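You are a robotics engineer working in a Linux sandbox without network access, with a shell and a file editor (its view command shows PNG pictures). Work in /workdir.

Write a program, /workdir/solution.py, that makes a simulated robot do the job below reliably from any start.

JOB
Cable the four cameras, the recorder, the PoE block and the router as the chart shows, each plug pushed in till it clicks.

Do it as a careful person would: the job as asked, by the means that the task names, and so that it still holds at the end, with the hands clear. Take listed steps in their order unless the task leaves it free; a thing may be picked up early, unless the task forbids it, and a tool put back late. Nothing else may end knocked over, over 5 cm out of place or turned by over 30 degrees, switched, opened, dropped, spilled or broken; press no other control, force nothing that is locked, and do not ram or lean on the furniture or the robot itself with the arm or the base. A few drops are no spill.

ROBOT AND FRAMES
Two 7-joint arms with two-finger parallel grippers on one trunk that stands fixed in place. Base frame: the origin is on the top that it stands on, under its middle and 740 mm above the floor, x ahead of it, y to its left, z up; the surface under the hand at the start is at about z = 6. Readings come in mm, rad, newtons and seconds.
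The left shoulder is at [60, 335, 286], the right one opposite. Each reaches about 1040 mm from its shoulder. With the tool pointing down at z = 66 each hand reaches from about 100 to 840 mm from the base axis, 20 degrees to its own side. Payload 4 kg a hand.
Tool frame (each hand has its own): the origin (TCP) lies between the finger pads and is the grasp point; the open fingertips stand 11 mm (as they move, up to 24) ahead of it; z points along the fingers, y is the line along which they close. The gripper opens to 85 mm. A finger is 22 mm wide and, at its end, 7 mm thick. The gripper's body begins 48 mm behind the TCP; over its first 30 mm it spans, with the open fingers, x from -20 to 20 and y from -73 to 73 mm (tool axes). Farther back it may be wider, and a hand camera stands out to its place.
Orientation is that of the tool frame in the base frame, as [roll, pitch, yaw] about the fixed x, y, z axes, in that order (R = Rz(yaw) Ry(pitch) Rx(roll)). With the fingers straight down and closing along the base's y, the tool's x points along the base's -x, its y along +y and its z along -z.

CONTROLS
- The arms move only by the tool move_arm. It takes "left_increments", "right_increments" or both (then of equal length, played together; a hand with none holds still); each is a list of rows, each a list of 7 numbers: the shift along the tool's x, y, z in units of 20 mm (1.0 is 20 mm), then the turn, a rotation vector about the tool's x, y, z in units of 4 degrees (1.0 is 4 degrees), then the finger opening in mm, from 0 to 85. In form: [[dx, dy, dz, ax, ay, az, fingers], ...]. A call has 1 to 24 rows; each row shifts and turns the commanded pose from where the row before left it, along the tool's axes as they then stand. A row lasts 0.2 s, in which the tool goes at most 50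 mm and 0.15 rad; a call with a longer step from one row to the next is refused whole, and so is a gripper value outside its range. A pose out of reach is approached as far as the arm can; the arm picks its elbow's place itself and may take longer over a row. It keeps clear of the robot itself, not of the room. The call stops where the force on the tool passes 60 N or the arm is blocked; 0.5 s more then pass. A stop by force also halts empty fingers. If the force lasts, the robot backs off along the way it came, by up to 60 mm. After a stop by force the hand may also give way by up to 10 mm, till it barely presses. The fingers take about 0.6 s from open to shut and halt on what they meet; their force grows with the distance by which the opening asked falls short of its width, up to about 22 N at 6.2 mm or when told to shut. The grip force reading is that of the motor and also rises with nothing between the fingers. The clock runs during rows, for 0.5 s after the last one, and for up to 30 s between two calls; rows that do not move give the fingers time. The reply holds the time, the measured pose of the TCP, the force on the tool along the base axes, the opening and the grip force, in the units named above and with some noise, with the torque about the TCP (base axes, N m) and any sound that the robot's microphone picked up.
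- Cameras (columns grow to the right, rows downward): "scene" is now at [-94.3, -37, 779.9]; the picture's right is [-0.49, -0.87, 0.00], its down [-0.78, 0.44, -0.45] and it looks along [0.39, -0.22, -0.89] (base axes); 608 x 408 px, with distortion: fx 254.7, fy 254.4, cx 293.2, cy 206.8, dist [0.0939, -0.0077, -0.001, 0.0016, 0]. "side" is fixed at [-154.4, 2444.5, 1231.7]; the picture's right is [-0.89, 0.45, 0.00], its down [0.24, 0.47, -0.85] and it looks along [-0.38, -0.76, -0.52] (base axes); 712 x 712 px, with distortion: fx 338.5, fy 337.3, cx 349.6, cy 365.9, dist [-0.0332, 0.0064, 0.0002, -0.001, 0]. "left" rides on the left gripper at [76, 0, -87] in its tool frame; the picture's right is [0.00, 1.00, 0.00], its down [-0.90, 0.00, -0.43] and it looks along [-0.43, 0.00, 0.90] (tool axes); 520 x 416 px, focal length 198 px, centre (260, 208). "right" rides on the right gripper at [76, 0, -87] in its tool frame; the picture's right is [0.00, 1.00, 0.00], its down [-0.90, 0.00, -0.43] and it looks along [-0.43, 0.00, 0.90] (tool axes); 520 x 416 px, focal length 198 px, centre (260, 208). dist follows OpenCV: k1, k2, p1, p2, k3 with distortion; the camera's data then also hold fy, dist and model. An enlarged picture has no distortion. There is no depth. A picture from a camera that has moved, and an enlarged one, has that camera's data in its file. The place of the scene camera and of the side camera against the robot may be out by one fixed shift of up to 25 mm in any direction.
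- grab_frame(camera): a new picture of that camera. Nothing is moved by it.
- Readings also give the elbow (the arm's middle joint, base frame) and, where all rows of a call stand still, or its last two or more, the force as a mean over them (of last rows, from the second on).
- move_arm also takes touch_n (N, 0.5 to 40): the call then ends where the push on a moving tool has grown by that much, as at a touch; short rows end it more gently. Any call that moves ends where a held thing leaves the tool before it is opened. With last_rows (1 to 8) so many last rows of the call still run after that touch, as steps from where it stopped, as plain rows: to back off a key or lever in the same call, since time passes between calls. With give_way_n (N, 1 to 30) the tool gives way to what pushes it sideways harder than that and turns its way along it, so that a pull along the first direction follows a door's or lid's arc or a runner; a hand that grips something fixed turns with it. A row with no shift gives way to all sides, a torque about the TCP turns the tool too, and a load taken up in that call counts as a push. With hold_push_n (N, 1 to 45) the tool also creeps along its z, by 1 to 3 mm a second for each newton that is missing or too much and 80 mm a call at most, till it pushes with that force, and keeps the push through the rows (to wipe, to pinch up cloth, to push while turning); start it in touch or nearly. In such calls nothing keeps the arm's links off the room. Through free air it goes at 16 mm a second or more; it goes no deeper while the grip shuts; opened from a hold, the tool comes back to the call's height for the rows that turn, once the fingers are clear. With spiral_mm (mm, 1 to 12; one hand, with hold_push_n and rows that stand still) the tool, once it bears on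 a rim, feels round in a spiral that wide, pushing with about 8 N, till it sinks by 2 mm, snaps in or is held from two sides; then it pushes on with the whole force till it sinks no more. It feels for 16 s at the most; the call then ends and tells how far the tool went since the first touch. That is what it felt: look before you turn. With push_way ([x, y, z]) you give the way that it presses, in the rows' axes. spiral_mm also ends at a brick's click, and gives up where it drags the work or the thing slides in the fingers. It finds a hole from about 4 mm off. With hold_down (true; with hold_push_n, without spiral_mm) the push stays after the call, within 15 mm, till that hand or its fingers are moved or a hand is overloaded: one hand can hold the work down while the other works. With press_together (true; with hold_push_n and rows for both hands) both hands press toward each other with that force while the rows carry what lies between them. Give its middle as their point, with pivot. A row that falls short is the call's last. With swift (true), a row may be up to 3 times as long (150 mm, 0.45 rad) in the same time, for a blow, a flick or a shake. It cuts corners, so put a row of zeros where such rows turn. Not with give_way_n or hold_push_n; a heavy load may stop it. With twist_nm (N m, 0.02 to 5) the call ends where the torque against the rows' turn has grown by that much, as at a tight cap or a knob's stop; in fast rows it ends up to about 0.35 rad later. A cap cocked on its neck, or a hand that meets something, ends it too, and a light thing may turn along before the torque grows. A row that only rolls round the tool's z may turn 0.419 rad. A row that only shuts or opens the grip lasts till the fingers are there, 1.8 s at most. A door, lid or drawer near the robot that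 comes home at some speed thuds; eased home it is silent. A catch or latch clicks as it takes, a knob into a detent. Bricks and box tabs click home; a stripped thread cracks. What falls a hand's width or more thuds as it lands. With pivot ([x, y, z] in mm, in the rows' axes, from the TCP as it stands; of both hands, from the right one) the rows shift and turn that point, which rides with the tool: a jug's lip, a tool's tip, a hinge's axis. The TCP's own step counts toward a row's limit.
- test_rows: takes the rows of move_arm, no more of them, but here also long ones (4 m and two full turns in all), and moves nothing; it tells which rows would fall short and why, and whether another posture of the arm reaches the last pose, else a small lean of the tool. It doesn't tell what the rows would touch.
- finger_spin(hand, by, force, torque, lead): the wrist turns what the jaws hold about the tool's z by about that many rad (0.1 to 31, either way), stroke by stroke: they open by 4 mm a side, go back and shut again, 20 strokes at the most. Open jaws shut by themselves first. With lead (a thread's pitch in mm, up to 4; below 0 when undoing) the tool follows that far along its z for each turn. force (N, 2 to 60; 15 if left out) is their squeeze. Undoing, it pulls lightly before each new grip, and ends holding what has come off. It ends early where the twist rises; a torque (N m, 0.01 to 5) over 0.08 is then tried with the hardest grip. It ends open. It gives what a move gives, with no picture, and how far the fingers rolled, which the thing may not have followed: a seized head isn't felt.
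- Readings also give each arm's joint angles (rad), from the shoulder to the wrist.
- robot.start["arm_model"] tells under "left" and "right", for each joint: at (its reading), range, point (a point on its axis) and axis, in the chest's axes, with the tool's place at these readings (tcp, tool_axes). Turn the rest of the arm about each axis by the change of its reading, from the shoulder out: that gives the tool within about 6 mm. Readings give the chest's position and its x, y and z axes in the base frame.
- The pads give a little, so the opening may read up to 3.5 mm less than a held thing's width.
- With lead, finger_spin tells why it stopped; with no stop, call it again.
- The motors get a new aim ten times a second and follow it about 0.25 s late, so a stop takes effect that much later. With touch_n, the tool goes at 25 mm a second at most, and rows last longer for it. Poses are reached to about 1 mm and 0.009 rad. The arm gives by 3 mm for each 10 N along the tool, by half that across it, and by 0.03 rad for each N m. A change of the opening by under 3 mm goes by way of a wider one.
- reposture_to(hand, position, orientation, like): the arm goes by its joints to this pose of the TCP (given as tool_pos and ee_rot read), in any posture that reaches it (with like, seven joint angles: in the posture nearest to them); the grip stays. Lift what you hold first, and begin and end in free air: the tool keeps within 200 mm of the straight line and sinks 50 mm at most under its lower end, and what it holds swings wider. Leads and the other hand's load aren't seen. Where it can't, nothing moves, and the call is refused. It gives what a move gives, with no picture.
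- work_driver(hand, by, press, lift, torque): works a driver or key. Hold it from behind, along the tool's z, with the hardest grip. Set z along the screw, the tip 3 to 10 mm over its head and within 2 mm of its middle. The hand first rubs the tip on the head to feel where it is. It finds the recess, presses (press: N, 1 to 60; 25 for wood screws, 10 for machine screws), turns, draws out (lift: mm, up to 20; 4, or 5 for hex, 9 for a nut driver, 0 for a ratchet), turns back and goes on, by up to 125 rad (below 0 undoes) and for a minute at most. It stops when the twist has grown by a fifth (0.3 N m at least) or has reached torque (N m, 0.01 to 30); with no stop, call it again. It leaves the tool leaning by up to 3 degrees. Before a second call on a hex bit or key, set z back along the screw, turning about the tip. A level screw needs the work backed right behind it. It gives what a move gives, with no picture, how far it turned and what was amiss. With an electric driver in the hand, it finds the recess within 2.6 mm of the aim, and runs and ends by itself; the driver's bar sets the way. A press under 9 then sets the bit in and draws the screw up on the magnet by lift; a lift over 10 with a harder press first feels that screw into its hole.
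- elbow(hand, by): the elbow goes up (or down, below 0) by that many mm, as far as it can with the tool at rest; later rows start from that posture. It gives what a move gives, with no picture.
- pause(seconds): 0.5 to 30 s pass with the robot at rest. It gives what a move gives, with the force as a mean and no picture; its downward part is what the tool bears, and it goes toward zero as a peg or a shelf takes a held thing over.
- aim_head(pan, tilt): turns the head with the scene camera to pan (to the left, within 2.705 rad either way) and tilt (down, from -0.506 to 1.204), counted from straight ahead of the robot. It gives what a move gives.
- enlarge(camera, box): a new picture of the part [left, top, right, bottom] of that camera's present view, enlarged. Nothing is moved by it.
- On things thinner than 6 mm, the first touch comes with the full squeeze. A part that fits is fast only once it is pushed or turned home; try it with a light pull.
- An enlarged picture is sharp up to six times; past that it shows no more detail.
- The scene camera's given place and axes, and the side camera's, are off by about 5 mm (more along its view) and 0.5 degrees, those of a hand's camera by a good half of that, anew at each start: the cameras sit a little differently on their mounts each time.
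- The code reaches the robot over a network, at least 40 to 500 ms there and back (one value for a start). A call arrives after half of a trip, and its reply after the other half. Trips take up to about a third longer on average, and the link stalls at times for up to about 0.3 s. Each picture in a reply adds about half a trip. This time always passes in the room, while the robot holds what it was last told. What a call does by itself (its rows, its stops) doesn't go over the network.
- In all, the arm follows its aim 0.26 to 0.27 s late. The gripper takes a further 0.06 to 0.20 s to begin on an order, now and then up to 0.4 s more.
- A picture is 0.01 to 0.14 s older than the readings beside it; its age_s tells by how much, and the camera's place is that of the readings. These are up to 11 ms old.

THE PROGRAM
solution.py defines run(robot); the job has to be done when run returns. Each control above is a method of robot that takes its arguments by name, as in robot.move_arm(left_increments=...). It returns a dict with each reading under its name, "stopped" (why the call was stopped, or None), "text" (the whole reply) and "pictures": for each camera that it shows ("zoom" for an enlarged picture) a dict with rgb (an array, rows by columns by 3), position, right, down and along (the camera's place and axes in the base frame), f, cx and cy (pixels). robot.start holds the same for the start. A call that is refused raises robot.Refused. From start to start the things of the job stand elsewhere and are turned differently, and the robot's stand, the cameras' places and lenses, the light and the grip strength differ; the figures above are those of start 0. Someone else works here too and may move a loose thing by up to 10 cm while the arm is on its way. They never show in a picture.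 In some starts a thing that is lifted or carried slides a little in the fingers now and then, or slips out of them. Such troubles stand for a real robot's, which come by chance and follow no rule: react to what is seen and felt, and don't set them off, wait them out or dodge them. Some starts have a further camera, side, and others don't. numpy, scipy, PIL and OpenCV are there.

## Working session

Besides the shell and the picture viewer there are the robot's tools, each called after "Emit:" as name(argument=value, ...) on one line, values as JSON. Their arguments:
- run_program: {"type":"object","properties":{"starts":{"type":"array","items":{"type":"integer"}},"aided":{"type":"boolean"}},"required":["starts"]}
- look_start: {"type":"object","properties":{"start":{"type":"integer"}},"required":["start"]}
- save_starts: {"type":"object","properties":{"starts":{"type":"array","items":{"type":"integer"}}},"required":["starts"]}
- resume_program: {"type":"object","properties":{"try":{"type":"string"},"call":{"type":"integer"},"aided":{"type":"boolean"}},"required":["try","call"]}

Start 0 reads:
time: 0.0
left_tool_pos: [435.3, 147.9, 262.4]
left_ee_rot: [3.142, 0.0, -3.141]
left_contact_force: [0.2, 0.6, -0.9]
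left_ft_torque: [-0.02, 0.0, 0.03]
left_opening: 85.0
left_grasp_force: 0.1
left_joint angles: [0.024, 0.361, -0.586, 1.63, 0.211, 1.213, 2.485]
left_elbow: [207.2, 334.4, 678.9]
right_tool_pos: [492.9, -229.4, 318.8]
right_ee_rot: [3.142, 0.001, -3.142]
right_contact_force: [-0.1, 0.5, -0.1]
right_ft_torque: [-0.02, 0.04, 0.03]
right_opening: 85.1
right_grasp_force: 0.2
right_joint angles: [-0.452, 0.567, -1.176, 1.4, 0.52, 1.51, 2.447]
right_elbow: [255.8, -436.3, 643.2]
chest position: [0.1, 0.0, 285.8]
chest axes: [[1.0, 0.0004, 0.0], [-0.0004, 1.0, 0.0], [0.0, 0.0, 1.0]]
head pan, tilt: [-0.513, 1.108]
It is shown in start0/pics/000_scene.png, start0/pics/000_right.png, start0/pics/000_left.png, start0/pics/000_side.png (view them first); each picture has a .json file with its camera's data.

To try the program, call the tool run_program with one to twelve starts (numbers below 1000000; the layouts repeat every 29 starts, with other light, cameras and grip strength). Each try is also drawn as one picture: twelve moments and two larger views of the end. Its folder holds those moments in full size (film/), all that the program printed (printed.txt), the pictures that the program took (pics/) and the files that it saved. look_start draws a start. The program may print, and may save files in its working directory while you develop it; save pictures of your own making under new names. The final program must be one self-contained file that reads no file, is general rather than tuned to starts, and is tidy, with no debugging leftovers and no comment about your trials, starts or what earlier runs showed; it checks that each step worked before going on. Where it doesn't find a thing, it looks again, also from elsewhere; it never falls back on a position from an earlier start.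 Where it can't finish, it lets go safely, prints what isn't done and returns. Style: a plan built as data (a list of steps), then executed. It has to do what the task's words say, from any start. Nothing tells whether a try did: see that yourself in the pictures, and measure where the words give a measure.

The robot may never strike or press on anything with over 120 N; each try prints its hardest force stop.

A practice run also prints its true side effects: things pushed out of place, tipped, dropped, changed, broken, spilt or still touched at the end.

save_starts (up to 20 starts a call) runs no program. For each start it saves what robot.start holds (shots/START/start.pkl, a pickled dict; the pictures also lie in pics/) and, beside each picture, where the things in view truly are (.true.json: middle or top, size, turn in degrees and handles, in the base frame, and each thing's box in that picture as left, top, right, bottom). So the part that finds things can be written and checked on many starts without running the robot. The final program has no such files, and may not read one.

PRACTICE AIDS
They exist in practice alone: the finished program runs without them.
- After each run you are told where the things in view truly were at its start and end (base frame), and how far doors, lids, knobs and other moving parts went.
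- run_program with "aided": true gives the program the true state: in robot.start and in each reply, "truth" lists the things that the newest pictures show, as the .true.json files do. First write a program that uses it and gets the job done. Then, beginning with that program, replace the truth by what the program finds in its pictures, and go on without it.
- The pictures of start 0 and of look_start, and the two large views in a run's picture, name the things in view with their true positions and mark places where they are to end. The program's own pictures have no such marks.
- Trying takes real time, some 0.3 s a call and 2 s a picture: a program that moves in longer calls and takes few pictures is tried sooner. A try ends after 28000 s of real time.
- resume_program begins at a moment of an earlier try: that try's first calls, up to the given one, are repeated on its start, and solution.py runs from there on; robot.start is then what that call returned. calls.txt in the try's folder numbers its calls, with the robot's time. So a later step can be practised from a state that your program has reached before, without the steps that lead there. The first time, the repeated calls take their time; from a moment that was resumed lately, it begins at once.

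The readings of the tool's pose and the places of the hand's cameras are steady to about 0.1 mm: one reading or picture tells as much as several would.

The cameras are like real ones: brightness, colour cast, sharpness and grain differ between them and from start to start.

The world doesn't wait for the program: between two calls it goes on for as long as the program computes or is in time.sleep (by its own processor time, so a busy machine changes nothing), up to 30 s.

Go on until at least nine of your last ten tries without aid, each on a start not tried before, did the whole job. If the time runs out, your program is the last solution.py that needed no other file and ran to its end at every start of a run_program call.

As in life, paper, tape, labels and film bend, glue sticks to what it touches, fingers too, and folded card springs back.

```bash
cd /workdir; ls -laR . | head -50; nproc; free -g; python3 -c "import numpy, scipy, cv2, PIL; print(numpy.__version__, scipy.__version__, cv2.__version__, PIL.__version__)"; python3 --version; cat start0/pics/*.json
```

```text
.:
total 16
drwxr-xr-x  4 agent agent 4096 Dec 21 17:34 .
drwxr-xr-x 22 root  root  4096 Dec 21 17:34 ..
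drwxr-xr-x  2 agent agent 4096 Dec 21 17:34 pics
drwxr-xr-x  3 agent agent 4096 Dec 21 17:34 start0

./pics:
total 8
drwxr-xr-x 2 agent agent 4096 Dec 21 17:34 .
drwxr-xr-x 4 agent agent 4096 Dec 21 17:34 ..

./start0:
total 12
drwxr-xr-x 3 agent agent 4096 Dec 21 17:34 .
drwxr-xr-x 4 agent agent 4096 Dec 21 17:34 ..
drwxr-xr-x 2 agent agent 4096 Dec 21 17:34 pics

./start0/pics:
total 1516
drwxr-xr-x 2 agent agent   4096 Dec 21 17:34 .
drwxr-xr-x 3 agent agent   4096 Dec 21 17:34 ..
-rw-r--r-- 1 agent agent    194 Jan  1  1970 000_left.json
-rw-r--r-- 1 agent agent 291995 Jan  1  1970 000_left.png
-rw-r--r-- 1 agent agent    191 Jan  1  1970 000_right.json
-rw-r--r-- 1 agent agent 321706 Jan  1  1970 000_right.png
-rw-r--r-- 1 agent agent    273 Jan  1  1970 000_scene.json
-rw-r--r-- 1 agent agent 341854 Jan  1  1970 000_scene.png
-rw-r--r-- 1 agent agent    274 Jan  1  1970 000_side.json
-rw-r--r-- 1 agent agent 563705 Jan  1  1970 000_side.png
2
               total        used        free      shared  buff/cache   available
Mem:               3           0           3           0           0           3
Swap:              0           0           0
2.3.5 1.16.1 4.12.0 12.3.0
Python 3.13.15
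{"position": [359.2, 146.9, 349.1], "right": [-0.0016, 1.0, -0.0009], "down": [0.9032, 0.0018, 0.4291], "along": [0.4291, -0.0001, -0.9032], "f": 198.2, "cx": 260.0, "cy": 208.0, "age_s": 0.022}{"position": [416.6, -229.0, 405.9], "right": [-0.0009, 1.0, -0.0], "down": [0.9027, 0.0008, 0.4302], "along": [0.4302, 0.0004, -0.9027], "f": 198.2, "cx": 260.0, "cy": 208.0, "age_s": 0.032}{"position": [-94.3, -37.0, 779.9], "right": [-0.4901, -0.8716, 0.0], "down": [-0.7798, 0.4385, -0.4468], "along": [0.3894, -0.219, -0.8947], "f": 254.7, "cx": 293.2, "cy": 206.8, "fy": 254.4, "dist": [0.0939, -0.0077, -0.001, 0.0016, 0], "model": "radial", "age_s": 0.017}{"position": [-154.4, 2444.5, 1231.7], "right": [-0.8933, 0.4495, 0.0], "down": [0.2352, 0.4674, -0.8522], "along": [-0.383, -0.7613, -0.5232], "f": 338.5, "cx": 349.6, "cy": 365.9, "fy": 337.3, "dist": [-0.0332, 0.0064, 0.0002, -0.001, 0], "model": "radial", "age_s": 0.04}
```

View /workdir/start0/pics/000_scene.png

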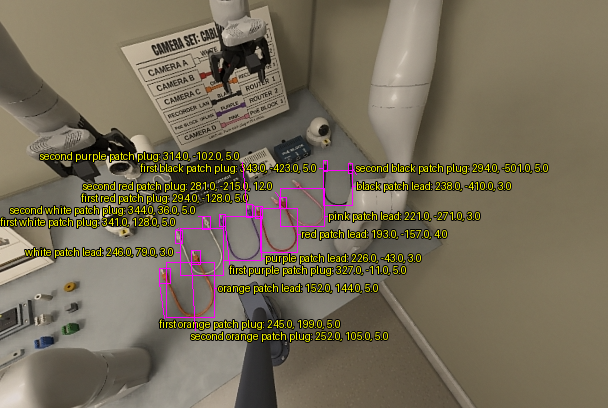

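View /workdir/start0/pics/000_right.png

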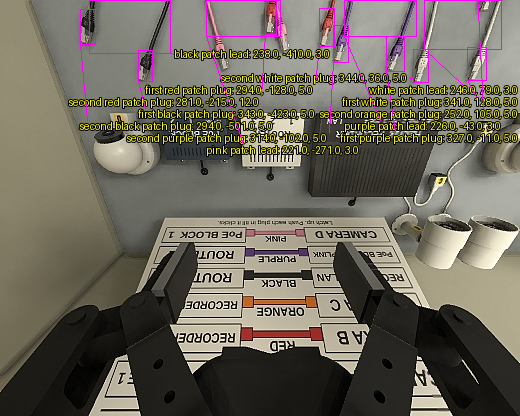

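View /workdir/start0/pics/000_left.png

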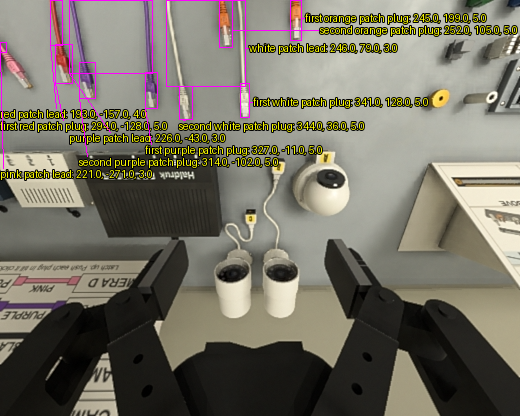

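View /workdir/start0/pics/000_side.png

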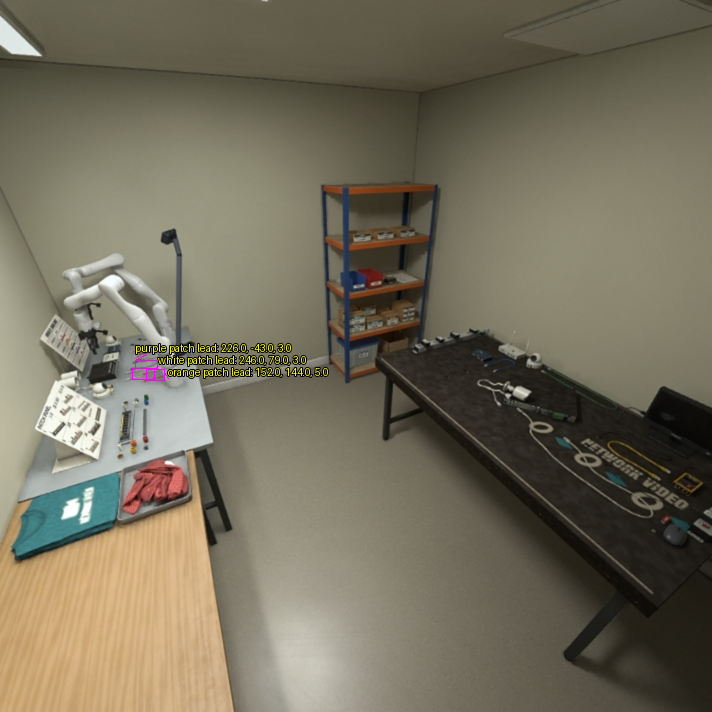

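Emit:
save_starts(starts=[0,1,2,3,4,5,6,7,8,9,10,11,12,13,14])

```text
shots/0: start.pkl, pics/000_scene.true.json, pics/000_right.true.json, pics/000_left.true.json, pics/000_side.true.json
shots/1: start.pkl, pics/000_scene.true.json, pics/000_right.true.json, pics/000_left.true.json, pics/000_side.true.json
shots/2: start.pkl, pics/000_scene.true.json, pics/000_right.true.json, pics/000_left.true.json, pics/000_side.true.json
shots/3: start.pkl, pics/000_scene.true.json, pics/000_right.true.json, pics/000_left.true.json, pics/000_side.true.json
shots/4: start.pkl, pics/000_scene.true.json, pics/000_right.true.json, pics/000_left.true.json, pics/000_side.true.json
shots/5: start.pkl, pics/000_scene.true.json, pics/000_right.true.json, pics/000_left.true.json, pics/000_side.true.json
shots/6: start.pkl, pics/000_scene.true.json, pics/000_right.true.json, pics/000_left.true.json, pics/000_side.true.json
shots/7: start.pkl, pics/000_scene.true.json, pics/000_right.true.json, pics/000_left.true.json, pics/000_side.true.json
shots/8: start.pkl, pics/000_scene.true.json, pics/000_right.true.json, pics/000_left.true.json, pics/000_side.true.json
shots/9: start.pkl, pics/000_scene.true.json, pics/000_right.true.json, pics/000_left.true.json, pics/000_side.true.json
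shots/10: start.pkl, pics/000_scene.true.json, pics/000_right.true.json, pics/000_left.true.json, pics/000_side.true.json
shots/11: start.pkl, pics/000_scene.true.json, pics/000_right.true.json, pics/000_left.true.json, pics/000_side.true.json
shots/12: start.pkl, pics/000_scene.true.json, pics/000_right.true.json, pics/000_left.true.json, pics/000_side.true.json
shots/13: start.pkl, pics/000_scene.true.json, pics/000_right.true.json, pics/000_left.true.json, pics/000_side.true.json
shots/14: start.pkl, pics/000_scene.true.json, pics/000_right.true.json, pics/000_left.true.json, pics/000_side.true.json
```

```bash
cd /workdir; ls shots/0 shots/0/pics; python3 -c "
import pickle,json
s=pickle.load(open('shots/0/start.pkl','rb'))
for k,v in s.items():
    if k=='pictures': print(k,{c:{kk:(vv if kk!='rgb' else vv.shape) for kk,vv in p.items()} for c,p in v.items()})
    else: print(k,repr(v)[:2500])
"; cat shots/0/pics/000_right.true.json | head -c 5000
```

```text
shots/0:
pics
start.pkl

shots/0/pics:
000_left.json
000_left.png
000_left.true.json
000_right.json
000_right.png
000_right.true.json
000_scene.json
000_scene.png
000_scene.true.json
000_side.json
000_side.png
000_side.true.json
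stopped None
text 'time: 0.0\nleft_tool_pos: [435.3, 147.9, 262.4]\nleft_ee_rot: [3.142, 0.0, -3.141]\nleft_contact_force: [0.2, 0.6, -0.9]\nleft_ft_torque: [-0.02, 0.0, 0.03]\nleft_opening: 85.0\nleft_grasp_force: 0.1\nleft_joint angles: [0.024, 0.361, -0.586, 1.63, 0.211, 1.213, 2.485]\nleft_elbow: [207.2, 334.4, 678.9]\nright_tool_pos: [492.9, -229.4, 318.8]\nright_ee_rot: [3.142, 0.001, -3.142]\nright_contact_force: [-0.1, 0.5, -0.1]\nright_ft_torque: [-0.02, 0.04, 0.03]\nright_opening: 85.1\nright_grasp_force: 0.2\nright_joint angles: [-0.452, 0.567, -1.176, 1.4, 0.52, 1.51, 2.447]\nright_elbow: [255.8, -436.3, 643.2]\nchest position: [0.1, 0.0, 285.8]\nchest axes: [[1.0, 0.0004, 0.0], [-0.0004, 1.0, 0.0], [0.0, 0.0, 1.0]]\nhead pan, tilt: [-0.513, 1.108]'
time 0.0
left_tool_pos [435.3, 147.9, 262.4]
left_ee_rot [3.142, 0.0, -3.141]
left_contact_force [0.2, 0.6, -0.9]
left_ft_torque [-0.02, 0.0, 0.03]
left_opening 85.0
left_grasp_force 0.1
left_joint angles [0.024, 0.361, -0.586, 1.63, 0.211, 1.213, 2.485]
left_elbow [207.2, 334.4, 678.9]
right_tool_pos [492.9, -229.4, 318.8]
right_ee_rot [3.142, 0.001, -3.142]
right_contact_force [-0.1, 0.5, -0.1]
right_ft_torque [-0.02, 0.04, 0.03]
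right_opening 85.1
right_grasp_force 0.2
right_joint angles [-0.452, 0.567, -1.176, 1.4, 0.52, 1.51, 2.447]
right_elbow [255.8, -436.3, 643.2]
chest position [0.1, 0.0, 285.8]
chest axes [[1.0, 0.0004, 0.0], [-0.0004, 1.0, 0.0], [0.0, 0.0, 1.0]]
head pan, tilt [-0.513, 1.108]
pictures {'scene': {'position': array([-94.3, -37. , 779.9]), 'right': array([-0.4901, -0.8716,  0.    ]), 'down': array([-0.7798,  0.4385, -0.4468]), 'along': array([ 0.3894, -0.219 , -0.8947]), 'f': 254.7, 'cx': 293.2, 'cy': 206.8, 'fy': 254.4, 'dist': array([ 0.0939, -0.0077, -0.001 ,  0.0016,  0.    ]), 'model': 'radial', 'age_s': 0.017, 'rgb': (408, 608, 3)}, 'right': {'position': array([ 416.6, -229. ,  405.9]), 'right': array([-9.e-04,  1.e+00, -0.e+00]), 'down': array([9.027e-01, 8.000e-04, 4.302e-01]), 'along': array([ 4.302e-01,  4.000e-04, -9.027e-01]), 'f': 198.2, 'cx': 260.0, 'cy': 208.0, 'age_s': 0.032, 'rgb': (416, 520, 3)}, 'left': {'position': array([359.2, 146.9, 349.1]), 'right': array([-1.6e-03,  1.0e+00, -9.0e-04]), 'down': array([0.9032, 0.0018, 0.4291]), 'along': array([ 4.291e-01, -1.000e-04, -9.032e-01]), 'f': 198.2, 'cx': 260.0, 'cy': 208.0, 'age_s': 0.022, 'rgb': (416, 520, 3)}, 'side': {'position': array([-154.4, 2444.5, 1231.7]), 'right': array([-0.8933,  0.4495,  0.    ]), 'down': array([ 0.2352,  0.4674, -0.8522]), 'along': array([-0.383 , -0.7613, -0.5232]), 'f': 338.5, 'cx': 349.6, 'cy': 365.9, 'fy': 337.3, 'dist': array([-0.0332,  0.0064,  0.0002, -0.001 ,  0.    ]), 'model': 'radial', 'age_s': 0.04, 'rgb': (712, 712, 3)}}
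arm_model {'left': {'at': [0.02461, 0.36111, -0.58678, 1.63066, 0.21049, 1.21318, 2.48587], 'range': [[-3.05433, 3.05433], [-2.19911, 2.19911], [-3.05433, 3.05433], [0.03491, 2.53073], [-3.05433, 3.05433], [-2.04204, 2.04204], [-3.05433, 3.05433]], 'point': [[60.0, 330.0, -128.3], [60.1, 335.4, 0.0], [134.6, 339.9, 196.8], [205.5, 332.9, 394.9], [356.9, 208.6, 323.3], [435.4, 148.0, 286.2], [435.4, 147.8, 118.8]], 'axis': [[0.0, 0.0, -1.0], [0.0246, 0.9997, 0.0], [0.3533, -0.0087, 0.9355], [0.5382, 0.8198, -0.1956], [0.7427, -0.5711, -0.3497], [0.6096, 0.7927, 0.0001], [0.0003, -0.0001, -1.0]], 'slides': [False, False, False, False, False, False, False], 'tcp': [435.4, 147.8, -23.3], 'tool_axes': [[-1.0, -0.0001, -0.0003], [-0.0001, 1.0, -0.0001], [0.0003, -0.0001, -1.0]]}, 'right': {'at': [-0.45221, 0.56723, -1.17583, 1.3994, 0.52028, 1.50936, 2.4473], 'range': [[-3.05433, 3.05433], [-2.19911, 2.19911], [-3.05433, 3.05433], [0.03491, 2.53073], [-3.05433, 3.05433], [-2.04204, 2.04204], [-3.05433, 3.05433]], 'point': [[60.0, -330.0, -128.3], [57.7, -334.8, 0.0], [156.5, -390.0, 177.5], [254.8, -435.0, 358.1], [411.4, -297.6, 348.7], [492.6, -229.8, 342.4], [492.7, -229.6, 174.9]], 'axis': [[0.0, 0.0, 1.0], [0.4369, 0.8995, 0.0], [-0.4833, 0.2348, -0.8434], [-0.5321, 0.6863, 0.4959], [-0.7675, -0.6383, 0.0599], [-0.6395, 0.7688, -0.0003], [-0.0014, -0.0007, 1.0]], 'slides': [False, False, False, False, False, False, False], 'tcp': [492.9, -229.5, 32.9], 'tool_axes': [[-1.0, 0.0005, -0.0014], [0.0005, 1.0, 0.0007], [0.0014, 0.0007, -1.0]]}}
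{"time_s": 0.0, "things": [{"name": "white patch lead", "centre": [246.0, 79.0, 3.0], "corners": [[201.0, 112.0, 3.0], [203.0, 44.0, 3.0], [322.0, 36.0, 5.0], [320.0, 128.0, 5.0]], "top_z": 5.0, "box": [424, 0, 501, 49]}, {"name": "first white patch plug", "centre": [341.0, 128.0, 5.0], "size": [13.0, 10.0, 45.0], "yaw": -88.0, "tilt": 90, "foot_top_z": [0.0, 10.0], "box": [467, 47, 486, 80]}, {"name": "second white patch plug", "centre": [344.0, 36.0, 5.0], "size": [13.0, 10.0, 45.0], "yaw": -88.0, "tilt": 90, "foot_top_z": [0.0, 10.0], "box": [413, 49, 428, 82]}, {"name": "red patch lead", "centre": [193.0, -157.0, 4.0], "corners": [[144.0, -184.0, 3.0], [260.0, -212.0, 10.0], [274.0, -124.0, 5.0], [154.0, -116.0, 3.0]], "top_z": 10.0}, {"name": "first red patch plug", "centre": [294.0, -128.0, 5.0], "size": [13.0, 10.0, 45.0], "yaw": -100.0, "tilt": 90, "foot_top_z": [0.0, 10.0], "box": [319, 8, 334, 46]}, {"name": "second red patch plug", "centre": [281.0, -215.0, 12.0], "size": [13.0, 10.0, 45.0], "yaw": -98.0, "tilt": 94, "foot_top_z": [5.0, 19.0], "box": [265, 0, 276, 34]}, {"name": "orange patch lead", "centre": [152.0, 144.0, 5.0], "corners": [[106.0, 174.0, 3.0], [111.0, 106.0, 4.0], [230.0, 104.0, 6.0], [223.0, 197.0, 5.0]], "top_z": 8.0}, {"name": "first orange patch plug", "centre": [245.0, 199.0, 5.0], "size": [13.0, 10.0, 45.0], "yaw": -84.0, "tilt": 90, "foot_top_z": [0.0, 10.0]}, {"name": "second orange patch plug", "centre": [252.0, 105.0, 5.0], "size": [13.0, 10.0, 45.0], "yaw": -85.0, "tilt": 86, "foot_top_z": [-2.0, 12.0], "box": [478, 0, 489, 11]}, {"name": "black patch lead", "centre": [238.0, -410.0, 3.0], "corners": [[182.0, -415.0, 3.0], [276.0, -489.0, 5.0], [326.0, -412.0, 5.0], [219.0, -357.0, 3.0]], "top_z": 5.0, "box": [89, 0, 170, 53]}, {"name":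 "first black patch plug", "centre": [343.0, -423.0, 5.0], "size": [13.0, 10.0, 45.0], "yaw": -123.0, "tilt": 90, "foot_top_z": [0.0, 10.0], "box": [138, 50, 152, 81]}, {"name": "second black patch plug", "centre": [294.0, -501.0, 5.0], "size": [13.0, 10.0, 45.0], "yaw": -123.0, "tilt": 90, "foot_top_z": [0.0, 10.0], "box": [80, 9, 95, 44]}, {"name": "purple patch lead", "centre": [226.0, -43.0, 3.0], "corners": [[177.0, -71.0, 3.0], [293.0, -99.0, 5.0], [306.0, -8.0, 5.0], [186.0, -3.0, 3.0]], "top_z": 5.0, "box": [344, 0, 416, 36]}, {"name": "first purple patch plug", "centre": [327.0, -11.0, 5.0], "size": [13.0, 10.0, 45.0], "yaw": -98.0, "tilt": 90, "foot_top_z": [0.0, 10.0], "box": [386, 36, 404, 71]}, {"name": "second purple patch plug", "centre": [314.0, -102.0, 5.0], "size": [13.0, 10.0, 45.0], "yaw": -98.0, "tilt": 90, "foot_top_z": [0.0, 10.0], "box": [333, 25, 348, 62]}, {"name": "pink patch lead", "centre": [221.0, -271.0, 3.0], "corners": [[170.0, -249.0, 3.0], [187.0, -316.0, 3.0], [305.0, -300.0, 5.0], [282.0, -204.0, 5.0]], "top_z": 5.0, "box": [206, 0, 280, 36]}]}
```

Emit:
save_starts(starts=[15,16,17,18,19,20,21,22,23,24,25,26,27,28])

```text
shots/15: start.pkl, pics/000_scene.true.json, pics/000_right.true.json, pics/000_left.true.json, pics/000_side.true.json
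shots/16: start.pkl, pics/000_scene.true.json, pics/000_right.true.json, pics/000_left.true.json, pics/000_side.true.json
shots/17: start.pkl, pics/000_scene.true.json, pics/000_right.true.json, pics/000_left.true.json, pics/000_side.true.json
shots/18: start.pkl, pics/000_scene.true.json, pics/000_right.true.json, pics/000_left.true.json, pics/000_side.true.json
shots/19: start.pkl, pics/000_scene.true.json, pics/000_right.true.json, pics/000_left.true.json, pics/000_side.true.json
shots/20: start.pkl, pics/000_scene.true.json, pics/000_right.true.json, pics/000_left.true.json, pics/000_side.true.json
shots/21: start.pkl, pics/000_scene.true.json, pics/000_right.true.json, pics/000_left.true.json, pics/000_side.true.json
shots/22: start.pkl, pics/000_scene.true.json, pics/000_right.true.json, pics/000_left.true.json, pics/000_side.true.json
shots/23: start.pkl, pics/000_scene.true.json, pics/000_right.true.json, pics/000_left.true.json, pics/000_side.true.json
shots/24: start.pkl, pics/000_scene.true.json, pics/000_right.true.json, pics/000_left.true.json, pics/000_side.true.json
shots/25: start.pkl, pics/000_scene.true.json, pics/000_right.true.json, pics/000_left.true.json, pics/000_side.true.json
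shots/26: start.pkl, pics/000_scene.true.json, pics/000_right.true.json, pics/000_left.true.json, pics/000_side.true.json
shots/27: start.pkl, pics/000_scene.true.json, pics/000_right.true.json, pics/000_left.true.json, pics/000_side.true.json
shots/28: start.pkl, pics/000_scene.true.json, pics/000_right.true.json, pics/000_left.true.json, pics/000_side.true.json
```

```bash
cd /workdir; mkdir -p v dev; python3 -c "
import pickle,json,glob,numpy as np
from PIL import Image
names=set()
for i in range(29):
    s=pickle.load(open(f'shots/{i}/start.pkl','rb'))
    for f in glob.glob(f'shots/{i}/pics/*.true.json'):
        for t in json.load(open(f))['things']: names.add(t['name'])
    p=s['pictures']
    print(i,s['left_tool_pos'],s['right_tool_pos'],s['chest position'],s['head pan, tilt'],p['scene']['position'],p['scene']['rgb'].shape[:2],p['scene']['f'],p['left']['rgb'].shape[:2],p['left']['f'],'side' in p)
print(sorted(names))
ims=[Image.fromarray(pickle.load(open(f'shots/{i}/start.pkl','rb'))['pictures']['scene']['rgb']) for i in range(29)]
for k in range(3):
    W=Image.new('RGB',(608*3,408*3))
    for j,im in enumerate(ims[1+k*9:1+k*9+9]): W.paste(im.resize((608,408)),((j%3)*608,(j//3)*408))
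    W.save(f'v/scenes{k}.png')
"
```

```text
0 [435.3, 147.9, 262.4] [492.9, -229.4, 318.8] [0.1, 0.0, 285.8] [-0.513, 1.108] [-94.3 -37.  779.9] (408, 608) 254.7 (416, 520) 198.2 True
1 [450.3, 92.7, 280.0] [497.8, -346.1, 286.7] [0.1, -0.1, 285.9] [-0.391, 1.201] [-98.8 -25.4 773.4] (408, 608) 244.3 (416, 520) 198.2 TrueTraceback (most recent call last):
  File "<string>", line 10, in <module>
    print(i,s['left_tool_pos'],s['right_tool_pos'],s['chest position'],s['head pan, tilt'],p['scene']['position'],p['scene']['rgb'].shape[:2],p['scene']['f'],p['left']['rgb'].shape[:2],p['left']['f'],'side' in p)
                                                                       ~^^^^^^^^^^^^^^^^^^
KeyError: 'head pan, tilt'
```

View /workdir/v/scenes0.png

```text
The path /workdir/v/scenes0.png does not exist. Please provide a valid path.
```

```bash
cd /workdir; python3 -c "
import pickle,json,glob,numpy as np
from PIL import Image
names=set()
for i in range(29):
    s=pickle.load(open(f'shots/{i}/start.pkl','rb'))
    for f in glob.glob(f'shots/{i}/pics/*.true.json'):
        for t in json.load(open(f))['things']: names.add(t['name'])
    p=s['pictures']
    print(i,s['left_tool_pos'],s['right_tool_pos'],s['chest position'][2],s.get('head pan, tilt'),p['scene']['position'],p['scene']['rgb'].shape[:2],p['scene']['f'],p['left']['rgb'].shape[:2],p['left']['f'],'side' in p, s['arm_model']['left']['point'][1])
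print(sorted(names))
ims=[Image.fromarray(pickle.load(open(f'shots/{i}/start.pkl','rb'))['pictures']['scene']['rgb']) for i in range(29)]
for k in range(3):
    W=Image.new('RGB',(608*3,408*3))
    for j,im in enumerate(ims[1+k*9:1+k*9+9]): W.paste(im.resize((608,408)),((j%3)*608,(j//3)*408))
    W.save(f'v/scenes{k}.png')
"
```

```text
0 [435.3, 147.9, 262.4] [492.9, -229.4, 318.8] 285.8 [-0.513, 1.108] [-94.3 -37.  779.9] (408, 608) 254.7 (416, 520) 198.2 True [60.1, 335.4, 0.0]
1 [450.3, 92.7, 280.0] [497.8, -346.1, 286.7] 285.9 [-0.391, 1.201] [-98.8 -25.4 773.4] (408, 608) 244.3 (416, 520) 198.2 True [61.2, 335.2, 0.0]
2 [442.8, 124.0, 328.5] [471.6, -270.6, 321.7] 285.8 None [ -19.  2400.8 1221.4] (408, 608) 271.9 (416, 520) 198.2 True [60.0, 335.4, 0.0]
3 [433.4, 153.5, 350.2] [415.9, -196.0, 333.7] 286.0 None [ 239.5 2121.6 1428.2] (408, 608) 284.0 (416, 520) 198.2 True [60.3, 335.4, 0.0]
4 [458.9, 29.7, 360.7] [477.9, -470.9, 319.2] 285.8 [-0.62, 1.107] [-98.7 -43.8 780. ] (408, 608) 282.1 (416, 520) 198.2 True [61.8, 335.1, 0.0]
5 [449.6, 96.1, 260.2] [452.4, -301.8, 251.8] 285.7 [-0.504, 1.15] [-97.7 -34.4 776.8] (408, 608) 226.7 (416, 520) 198.2 True [61.3, 335.2, 0.0]
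6 [371.8, -57.9, 339.2] [490.0, -488.2, 336.0] 285.6 [-0.581, 1.201] [-104.7  -36.4  773.4] (408, 608) 288.1 (416, 520) 198.2 True [64.3, 333.3, 0.0]
7 [430.1, 162.9, 295.4] [479.6, -255.9, 299.9] 285.8 None [-158.5 2664.7 1559.9] (408, 608) 338.1 (416, 520) 198.2 True [59.8, 335.4, 0.0]
8 [438.5, 138.3, 277.7] [420.6, -186.1, 349.4] 285.8 None [ 528.6 1796.9 1512.3] (408, 608) 279.2 (416, 520) 198.2 True [60.1, 335.4, 0.0]
9 [439.6, 319.8, 263.8] [372.8, -50.0, 294.7] 285.8 None [  30.1 2571.3 1050.9] (408, 608) 270.2 (416, 520) 198.2 True [55.9, 333.4, 0.0]
10 [443.8, 119.8, 321.5] [467.7, -276.9, 346.3] 285.7 None [ 236.8 2346.2 1031.2] (408, 608) 278.6 (416, 520) 198.2 True [60.0, 335.4, 0.0]
11 [489.8, 236.1, 317.3] [413.4, -201.6, 290.2] 285.8 [-0.271, 1.15] [-91.4 -19.1 776.7] (408, 608) 243.2 (416, 520) 198.2 True [57.5, 334.8, 0.0]
12 [360.3, 108.0, 353.6] [426.2, -172.9, 346.0] 285.8 [-0.443, 1.121] [-93.  -31.8 779. ] (408, 608) 214.0 (416, 520) 198.2 True [61.6, 335.1, 0.0]
13 [478.5, 257.4, 325.7] [433.7, -153.5, 277.9] 285.9 None [ 250.6 2925.3  693.6] (408, 608) 331.2 (416, 520) 198.2 True [57.1, 334.5, 0.0]
14 [437.3, 142.2, 338.9] [479.6, -255.5, 277.8] 285.7 [0.014, 1.122] [-86.    1.  778.8] (408, 608) 237.5 (416, 520) 198.2 True [59.8, 335.4, 0.0]
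15 [433.0, 154.9, 278.2] [483.1, -249.3, 272.4] 285.7 None [ 357.9 2241.5 1226.7] (408, 608) 284.0 (416, 520) 198.2 True [60.1, 335.4, 0.0]
16 [539.5, 65.0, 353.7] [353.5, -294.0, 360.4] 285.6 [-0.251, 1.168] [-92.6 -17.3 775.6] (408, 608) 302.4 (416, 520) 198.2 True [61.8, 335.1, 0.0]
17 [451.6, 86.7, 315.7] [518.7, -480.8, 285.4] 285.8 None [-2032.   2016.4  1267.1] (408, 608) 221.2 (416, 520) 198.2 True [61.7, 335.1, 0.0]
18 [440.1, 133.6, 324.2] [479.8, -255.5, 333.3] 285.7 [-0.138, 1.072] [-82.1 -10.8 782.6] (408, 608) 236.9 (416, 520) 198.2 True [60.5, 335.3, 0.0]
19 [394.6, 236.5, 359.6] [368.6, -76.0, 327.0] 285.7 [-0.04, 1.101] [-84.   -3.1 780.4] (408, 608) 253.1 (416, 520) 198.2 True [56.4, 334.0, 0.0]
20 [445.0, 115.8, 283.2] [372.0, -270.3, 343.0] 285.7 [-0.197, 1.11] [-86.3 -14.7 779.7] (408, 608) 227.8 (416, 520) 198.2 True [60.7, 335.3, 0.0]
21 [525.8, 347.8, 310.8] [450.9, -89.5, 310.1] 285.9 [-0.072, 1.098] [-83.9  -5.5 780.7] (408, 608) 238.4 (416, 520) 198.2 True [63.0, 334.5, 0.0]
22 [439.5, 135.4, 261.6] [420.5, -185.8, 328.0] 286.0 [-0.265, 1.101] [-86.7 -19.9 780.4] (408, 608) 287.7 (416, 520) 198.2 True [60.1, 335.4, 0.0]
23 [460.5, 288.9, 298.2] [372.1, -54.5, 317.4] 285.8 None [-194.1 3478.6 1020.1] (408, 608) 405.9 (416, 520) 198.2 True [56.5, 334.1, 0.0]
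24 [426.1, 172.6, 346.6] [430.6, -161.1, 311.9] 285.8 None [-1714.2  2895.8   937.4] (408, 608) 487.3 (416, 520) 198.2 True [60.4, 335.4, 0.0]
25 [415.5, 197.0, 304.0] [428.1, -168.5, 337.4] 285.8 [-0.056, 1.08] [-82.3  -4.4 781.9] (408, 608) 250.8 (416, 520) 198.2 True [59.6, 335.4, 0.0]
26 [429.4, 164.2, 272.3] [406.0, -216.2, 350.7] 286.0 [-0.113, 1.045] [-79.5  -9.2 784.7] (408, 608) 242.8 (416, 520) 198.2 True [59.3, 335.3, 0.0]
27 [437.4, 142.3, 326.9] [478.8, -257.5, 298.6] 285.9 [-0.014, 1.084] [-82.4  -1.2 781.8] (408, 608) 231.3 (416, 520) 198.2 True [60.5, 335.4, 0.0]
28 [430.8, 160.1, 274.4] [412.4, -203.7, 345.9] 285.9 [-0.386, 1.171] [-95.9 -26.  775.4] (408, 608) 284.7 (416, 520) 198.2 True [59.4, 335.3, 0.0]
['black patch lead', 'first bench bullet lead', 'first bench bullet lead socket', 'first black patch plug', 'first orange patch plug', 'first pink patch plug', 'first purple patch plug', 'first red patch plug', 'first white patch plug', 'orange patch lead', 'pink patch lead', 'purple patch lead', 'red patch lead', 'second bench bullet lead', 'second bench bullet lead socket', 'second black patch plug', 'second orange patch plug', 'second pink patch plug', 'second purple patch plug', 'second red patch plug', 'second white patch plug', 'white patch lead']
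```

View /workdir/v/scenes0.png

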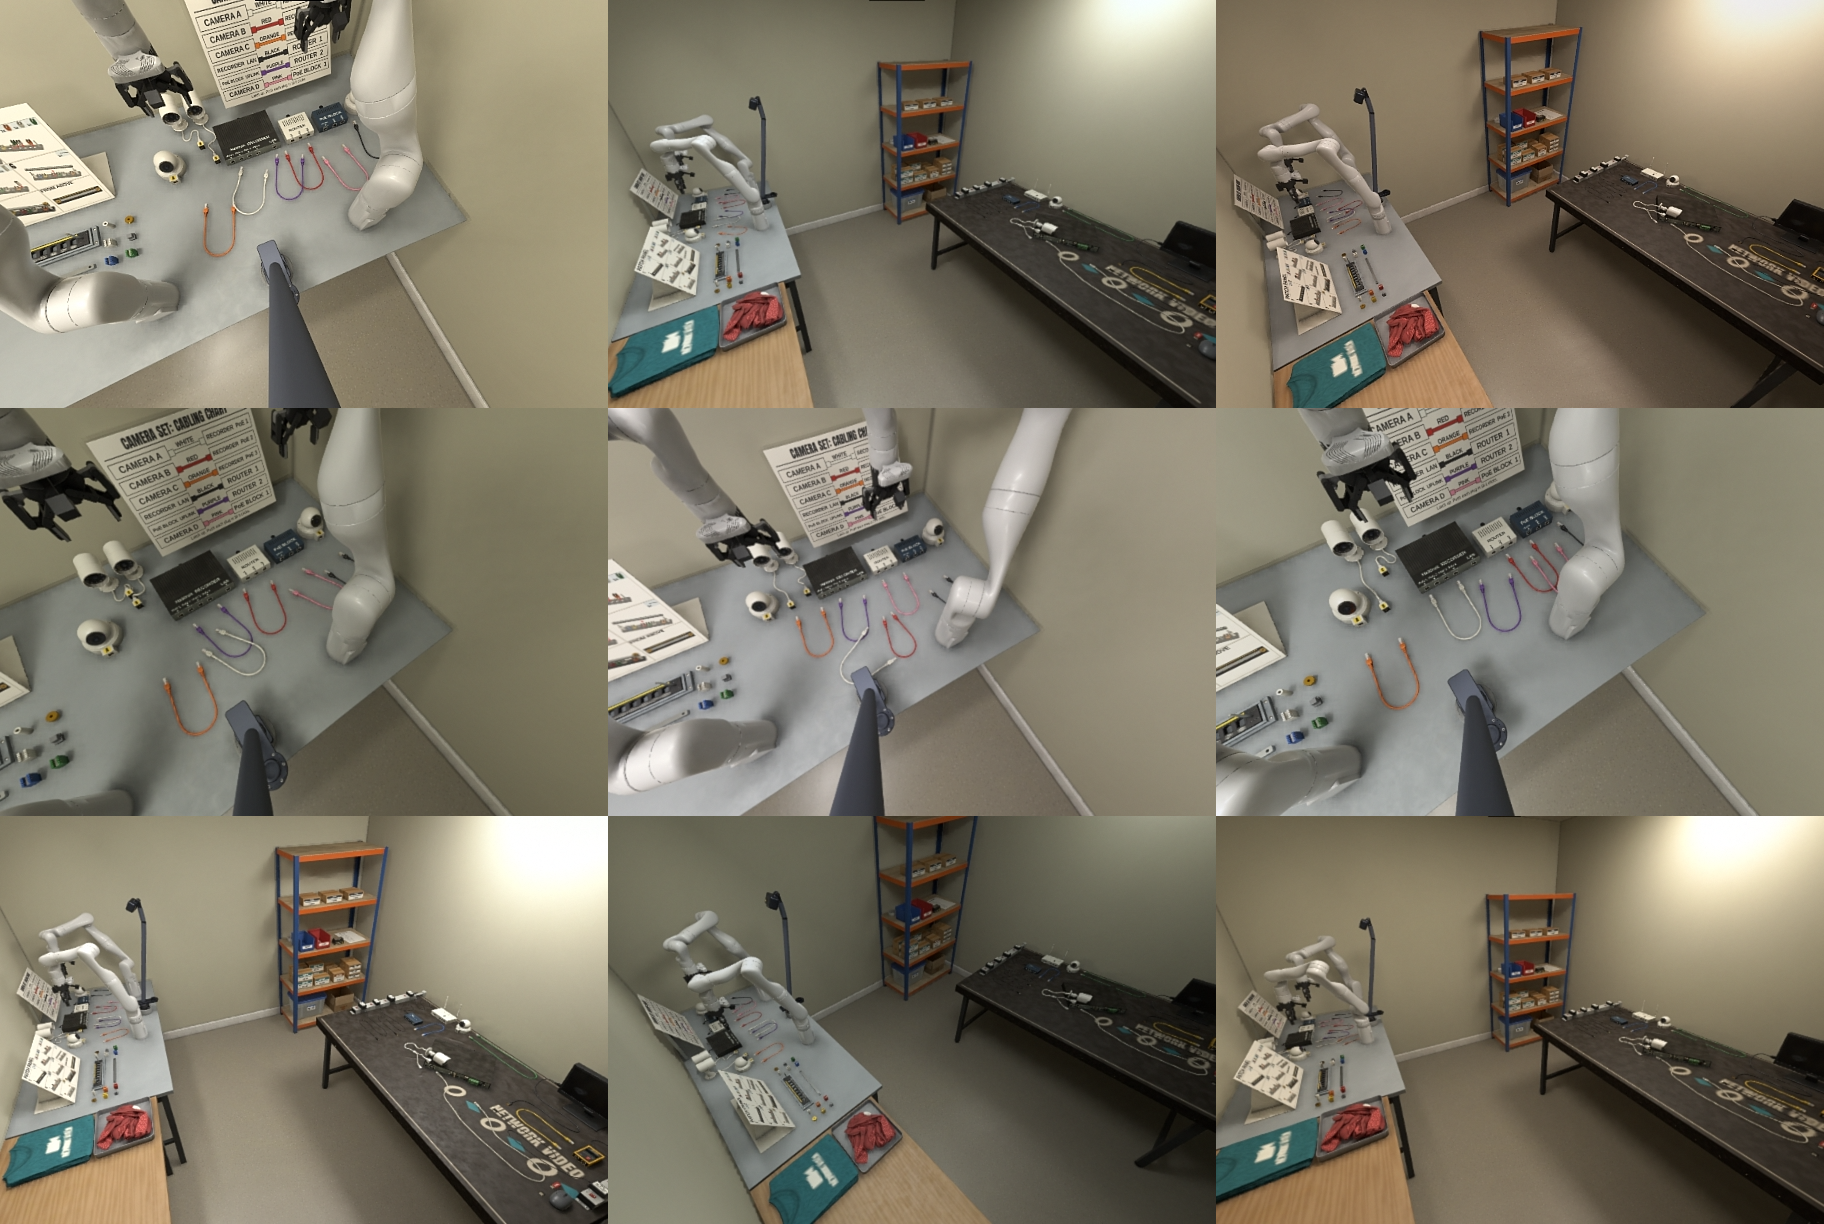

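```bash
cd /workdir; python3 -c "
import pickle,json,glob,numpy as np
from PIL import Image
for k,ss in enumerate([[1,2,3,4,5,6],[7,8,9,10,11,12]]):
    W=Image.new('RGB',(520*4,300*3))
    for j,i in enumerate(ss):
        p=pickle.load(open(f'shots/{i}/start.pkl','rb'))['pictures']
        for c,n in enumerate(['left','right']):
            W.paste(Image.fromarray(p[n]['rgb'][:300]).rotate(180),((j%2)*1040+c*520,(j//2)*300))
    W.save(f'v/hands{k}.png')
for i in range(29):
    T={}
    for f in glob.glob(f'shots/{i}/pics/*.true.json'):
        for t in json.load(open(f))['things']: T[t['name']]=t
    if i<5:
        for n in sorted(T):
            if 'bench' in n: print(i,T[n])
"
```

```text
(no output)
```

View /workdir/v/hands0.png

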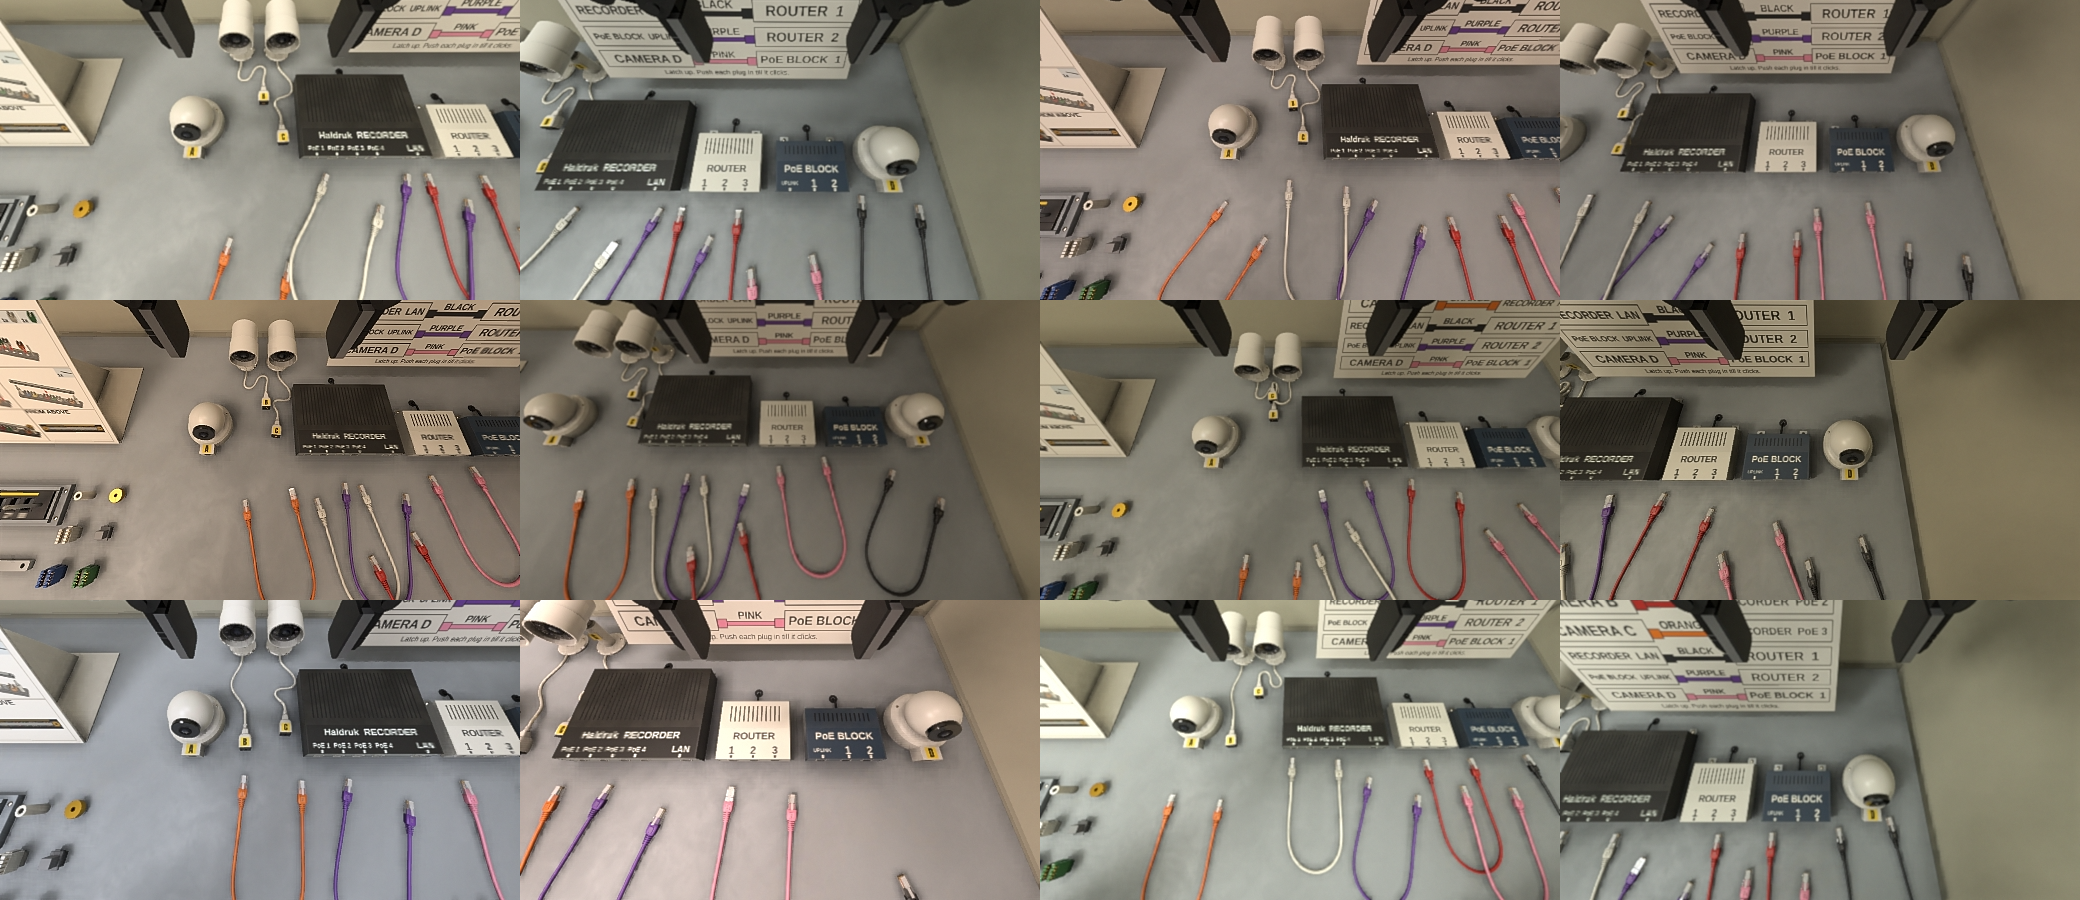

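```bash
cd /workdir; python3 -c "
import pickle,json,glob,numpy as np
for i in range(29):
    T={}
    for f in glob.glob(f'shots/{i}/pics/*.true.json'):
        for t in json.load(open(f))['things']: T[t['name']]=t
    s=''
    for c in ['orange','white','purple','red','pink','black']:
        for o in ['first','second']:
            t=T.get(f'{o} {c} patch plug')
            s+=' %s:'%c[:2] if o=='first' else '/'
            s+='(%d,%d,%d,%d,%d)'%(*t['centre'],t['yaw'],t['tilt']) if t else '-'
    if i<12: print(i,s)
    for n in sorted(T):
        if 'bench' in n and 'socket' in n: print('   ',i,n[:3],{k:v for k,v in T[n].items() if k not in('name','box')})
"
```

```text
0  or:(245,199,5,-84,90)/(252,105,5,-85,86) wh:(341,128,5,-88,90)/(344,36,5,-88,90) pu:(327,-11,5,-98,90)/(314,-102,5,-98,90) re:(294,-128,5,-100,90)/(281,-215,12,-98,94) pi:-/- bl:(343,-423,5,-123,90)/(294,-501,5,-123,90)
1  or:(280,145,5,-109,90)/(251,57,5,-108,90) wh:(370,-8,5,-120,90)/(325,-88,5,-119,92) pu:(369,-147,5,-113,90)/(331,-233,5,-114,87) re:(369,-188,5,-93,90)/(365,-280,5,-92,90) pi:-/- bl:(387,-480,5,-98,90)/(374,-571,5,-98,90)
2  or:(325,268,5,-125,90)/(272,192,5,-125,90) wh:(356,143,5,-91,90)/(345,38,5,-97,85) pu:(326,-3,5,-125,91)/(286,-81,5,-122,90) re:(297,-143,5,-89,90)/(299,-235,5,-89,90) pi:-/- bl:(284,-415,5,-101,90)/(267,-506,5,-100,90)
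3  or:(311,174,5,-77,90)/(331,84,5,-77,90) wh:(315,36,5,-76,90)/(337,-53,5,-76,90) pu:(341,-16,5,-94,89)/(322,-128,5,-104,90) re:(227,-50,7,-71,83)/(261,-133,5,-70,90) pi:-/- bl:(351,-407,5,-122,90)/(302,-485,5,-122,90)
4  or:(249,125,5,-97,90)/(239,34,5,-96,90) wh:(265,-7,5,-67,90)/(301,-70,5,-58,87) pu:(352,-18,5,-78,90)/(369,-110,5,-77,90) re:(372,-193,5,-105,90)/(349,-282,5,-105,90) pi:-/- bl:(278,-461,5,-71,90)/(308,-548,5,-71,90)
5  or:(364,124,5,-95,90)/(357,33,5,-95,90) wh:(209,-68,9,-151,92)/(70,-102,5,-175,90) pu:(360,-38,5,-108,90)/(329,-125,5,-108,90) re:(212,-151,5,-103,90)/(215,-194,5,-79,90) pi:-/- bl:(225,-375,5,-71,90)/(256,-462,5,-71,90)
6  or:(259,182,5,-95,90)/(251,90,5,-95,90) wh:(324,-44,5,-92,90)/(321,-135,5,-92,90) pu:(289,-188,5,-110,90)/(258,-275,5,-109,90) re:(320,-313,5,-89,90)/(323,-405,5,-88,90) pi:-/- bl:(330,-523,5,-80,90)/(346,-614,5,-80,90)
7  or:(285,299,5,-77,90)/(307,210,5,-76,90) wh:(351,55,5,-95,90)/(336,-33,5,-94,90) pu:(350,93,5,-101,90)/(333,3,5,-101,89) re:(378,-132,5,-101,90)/(360,-228,5,-103,90) pi:-/- bl:(404,-445,5,-105,90)/(380,-534,5,-105,90)
8  or:(364,297,5,-85,90)/(372,206,5,-85,90) wh:(291,36,5,-83,90)/(304,-55,5,-82,90) pu:(297,79,5,-84,90)/(307,-14,5,-85,89) re:(332,-129,5,-87,90)/(337,-220,5,-86,90) pi:-/- bl:(315,-436,5,-127,86)/(260,-509,5,-127,90)
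9  or:(204,294,5,-61,90)/(248,212,5,-61,86) wh:(365,242,5,-85,90)/(373,150,5,-85,90) pu:(343,105,5,-107,90)/(316,17,5,-107,90) re:(308,-32,5,-110,90)/(276,-118,5,-110,90) pi:-/- bl:(291,-306,5,-104,90)/(269,-395,5,-104,90)
10  or:(226,290,5,-64,90)/(267,208,5,-64,90) wh:(290,136,5,-99,90)/(276,45,5,-99,90) pu:(258,-6,5,-97,90)/(245,-97,5,-97,90) re:-/(208,-153,5,-88,90) pi:(306,-234,5,-114,90)/(269,-318,5,-114,90) bl:(276,-443,5,-108,90)/(247,-531,5,-108,90)
11  or:(270,224,5,-106,90)/(245,135,5,-106,90) wh:(269,85,5,-89,90)/(272,-6,5,-88,87) pu:(315,41,5,-91,90)/(314,-51,5,-91,90) re:(347,-100,5,-66,90)/(381,-191,5,-68,85) pi:-/- bl:(325,-373,5,-82,90)/(338,-464,5,-82,90)
    17 fir {'centre': [486.0, 92.0, 10.0], 'size': [21.0, 20.0, 45.0], 'yaw': -92.0, 'tilt': 90, 'foot_top_z': [0.0, 20.0]}
    17 sec {'centre': [533.0, 95.0, 10.0], 'size': [21.0, 20.0, 45.0], 'yaw': -79.0, 'tilt': 91, 'foot_top_z': [0.0, 21.0]}
```

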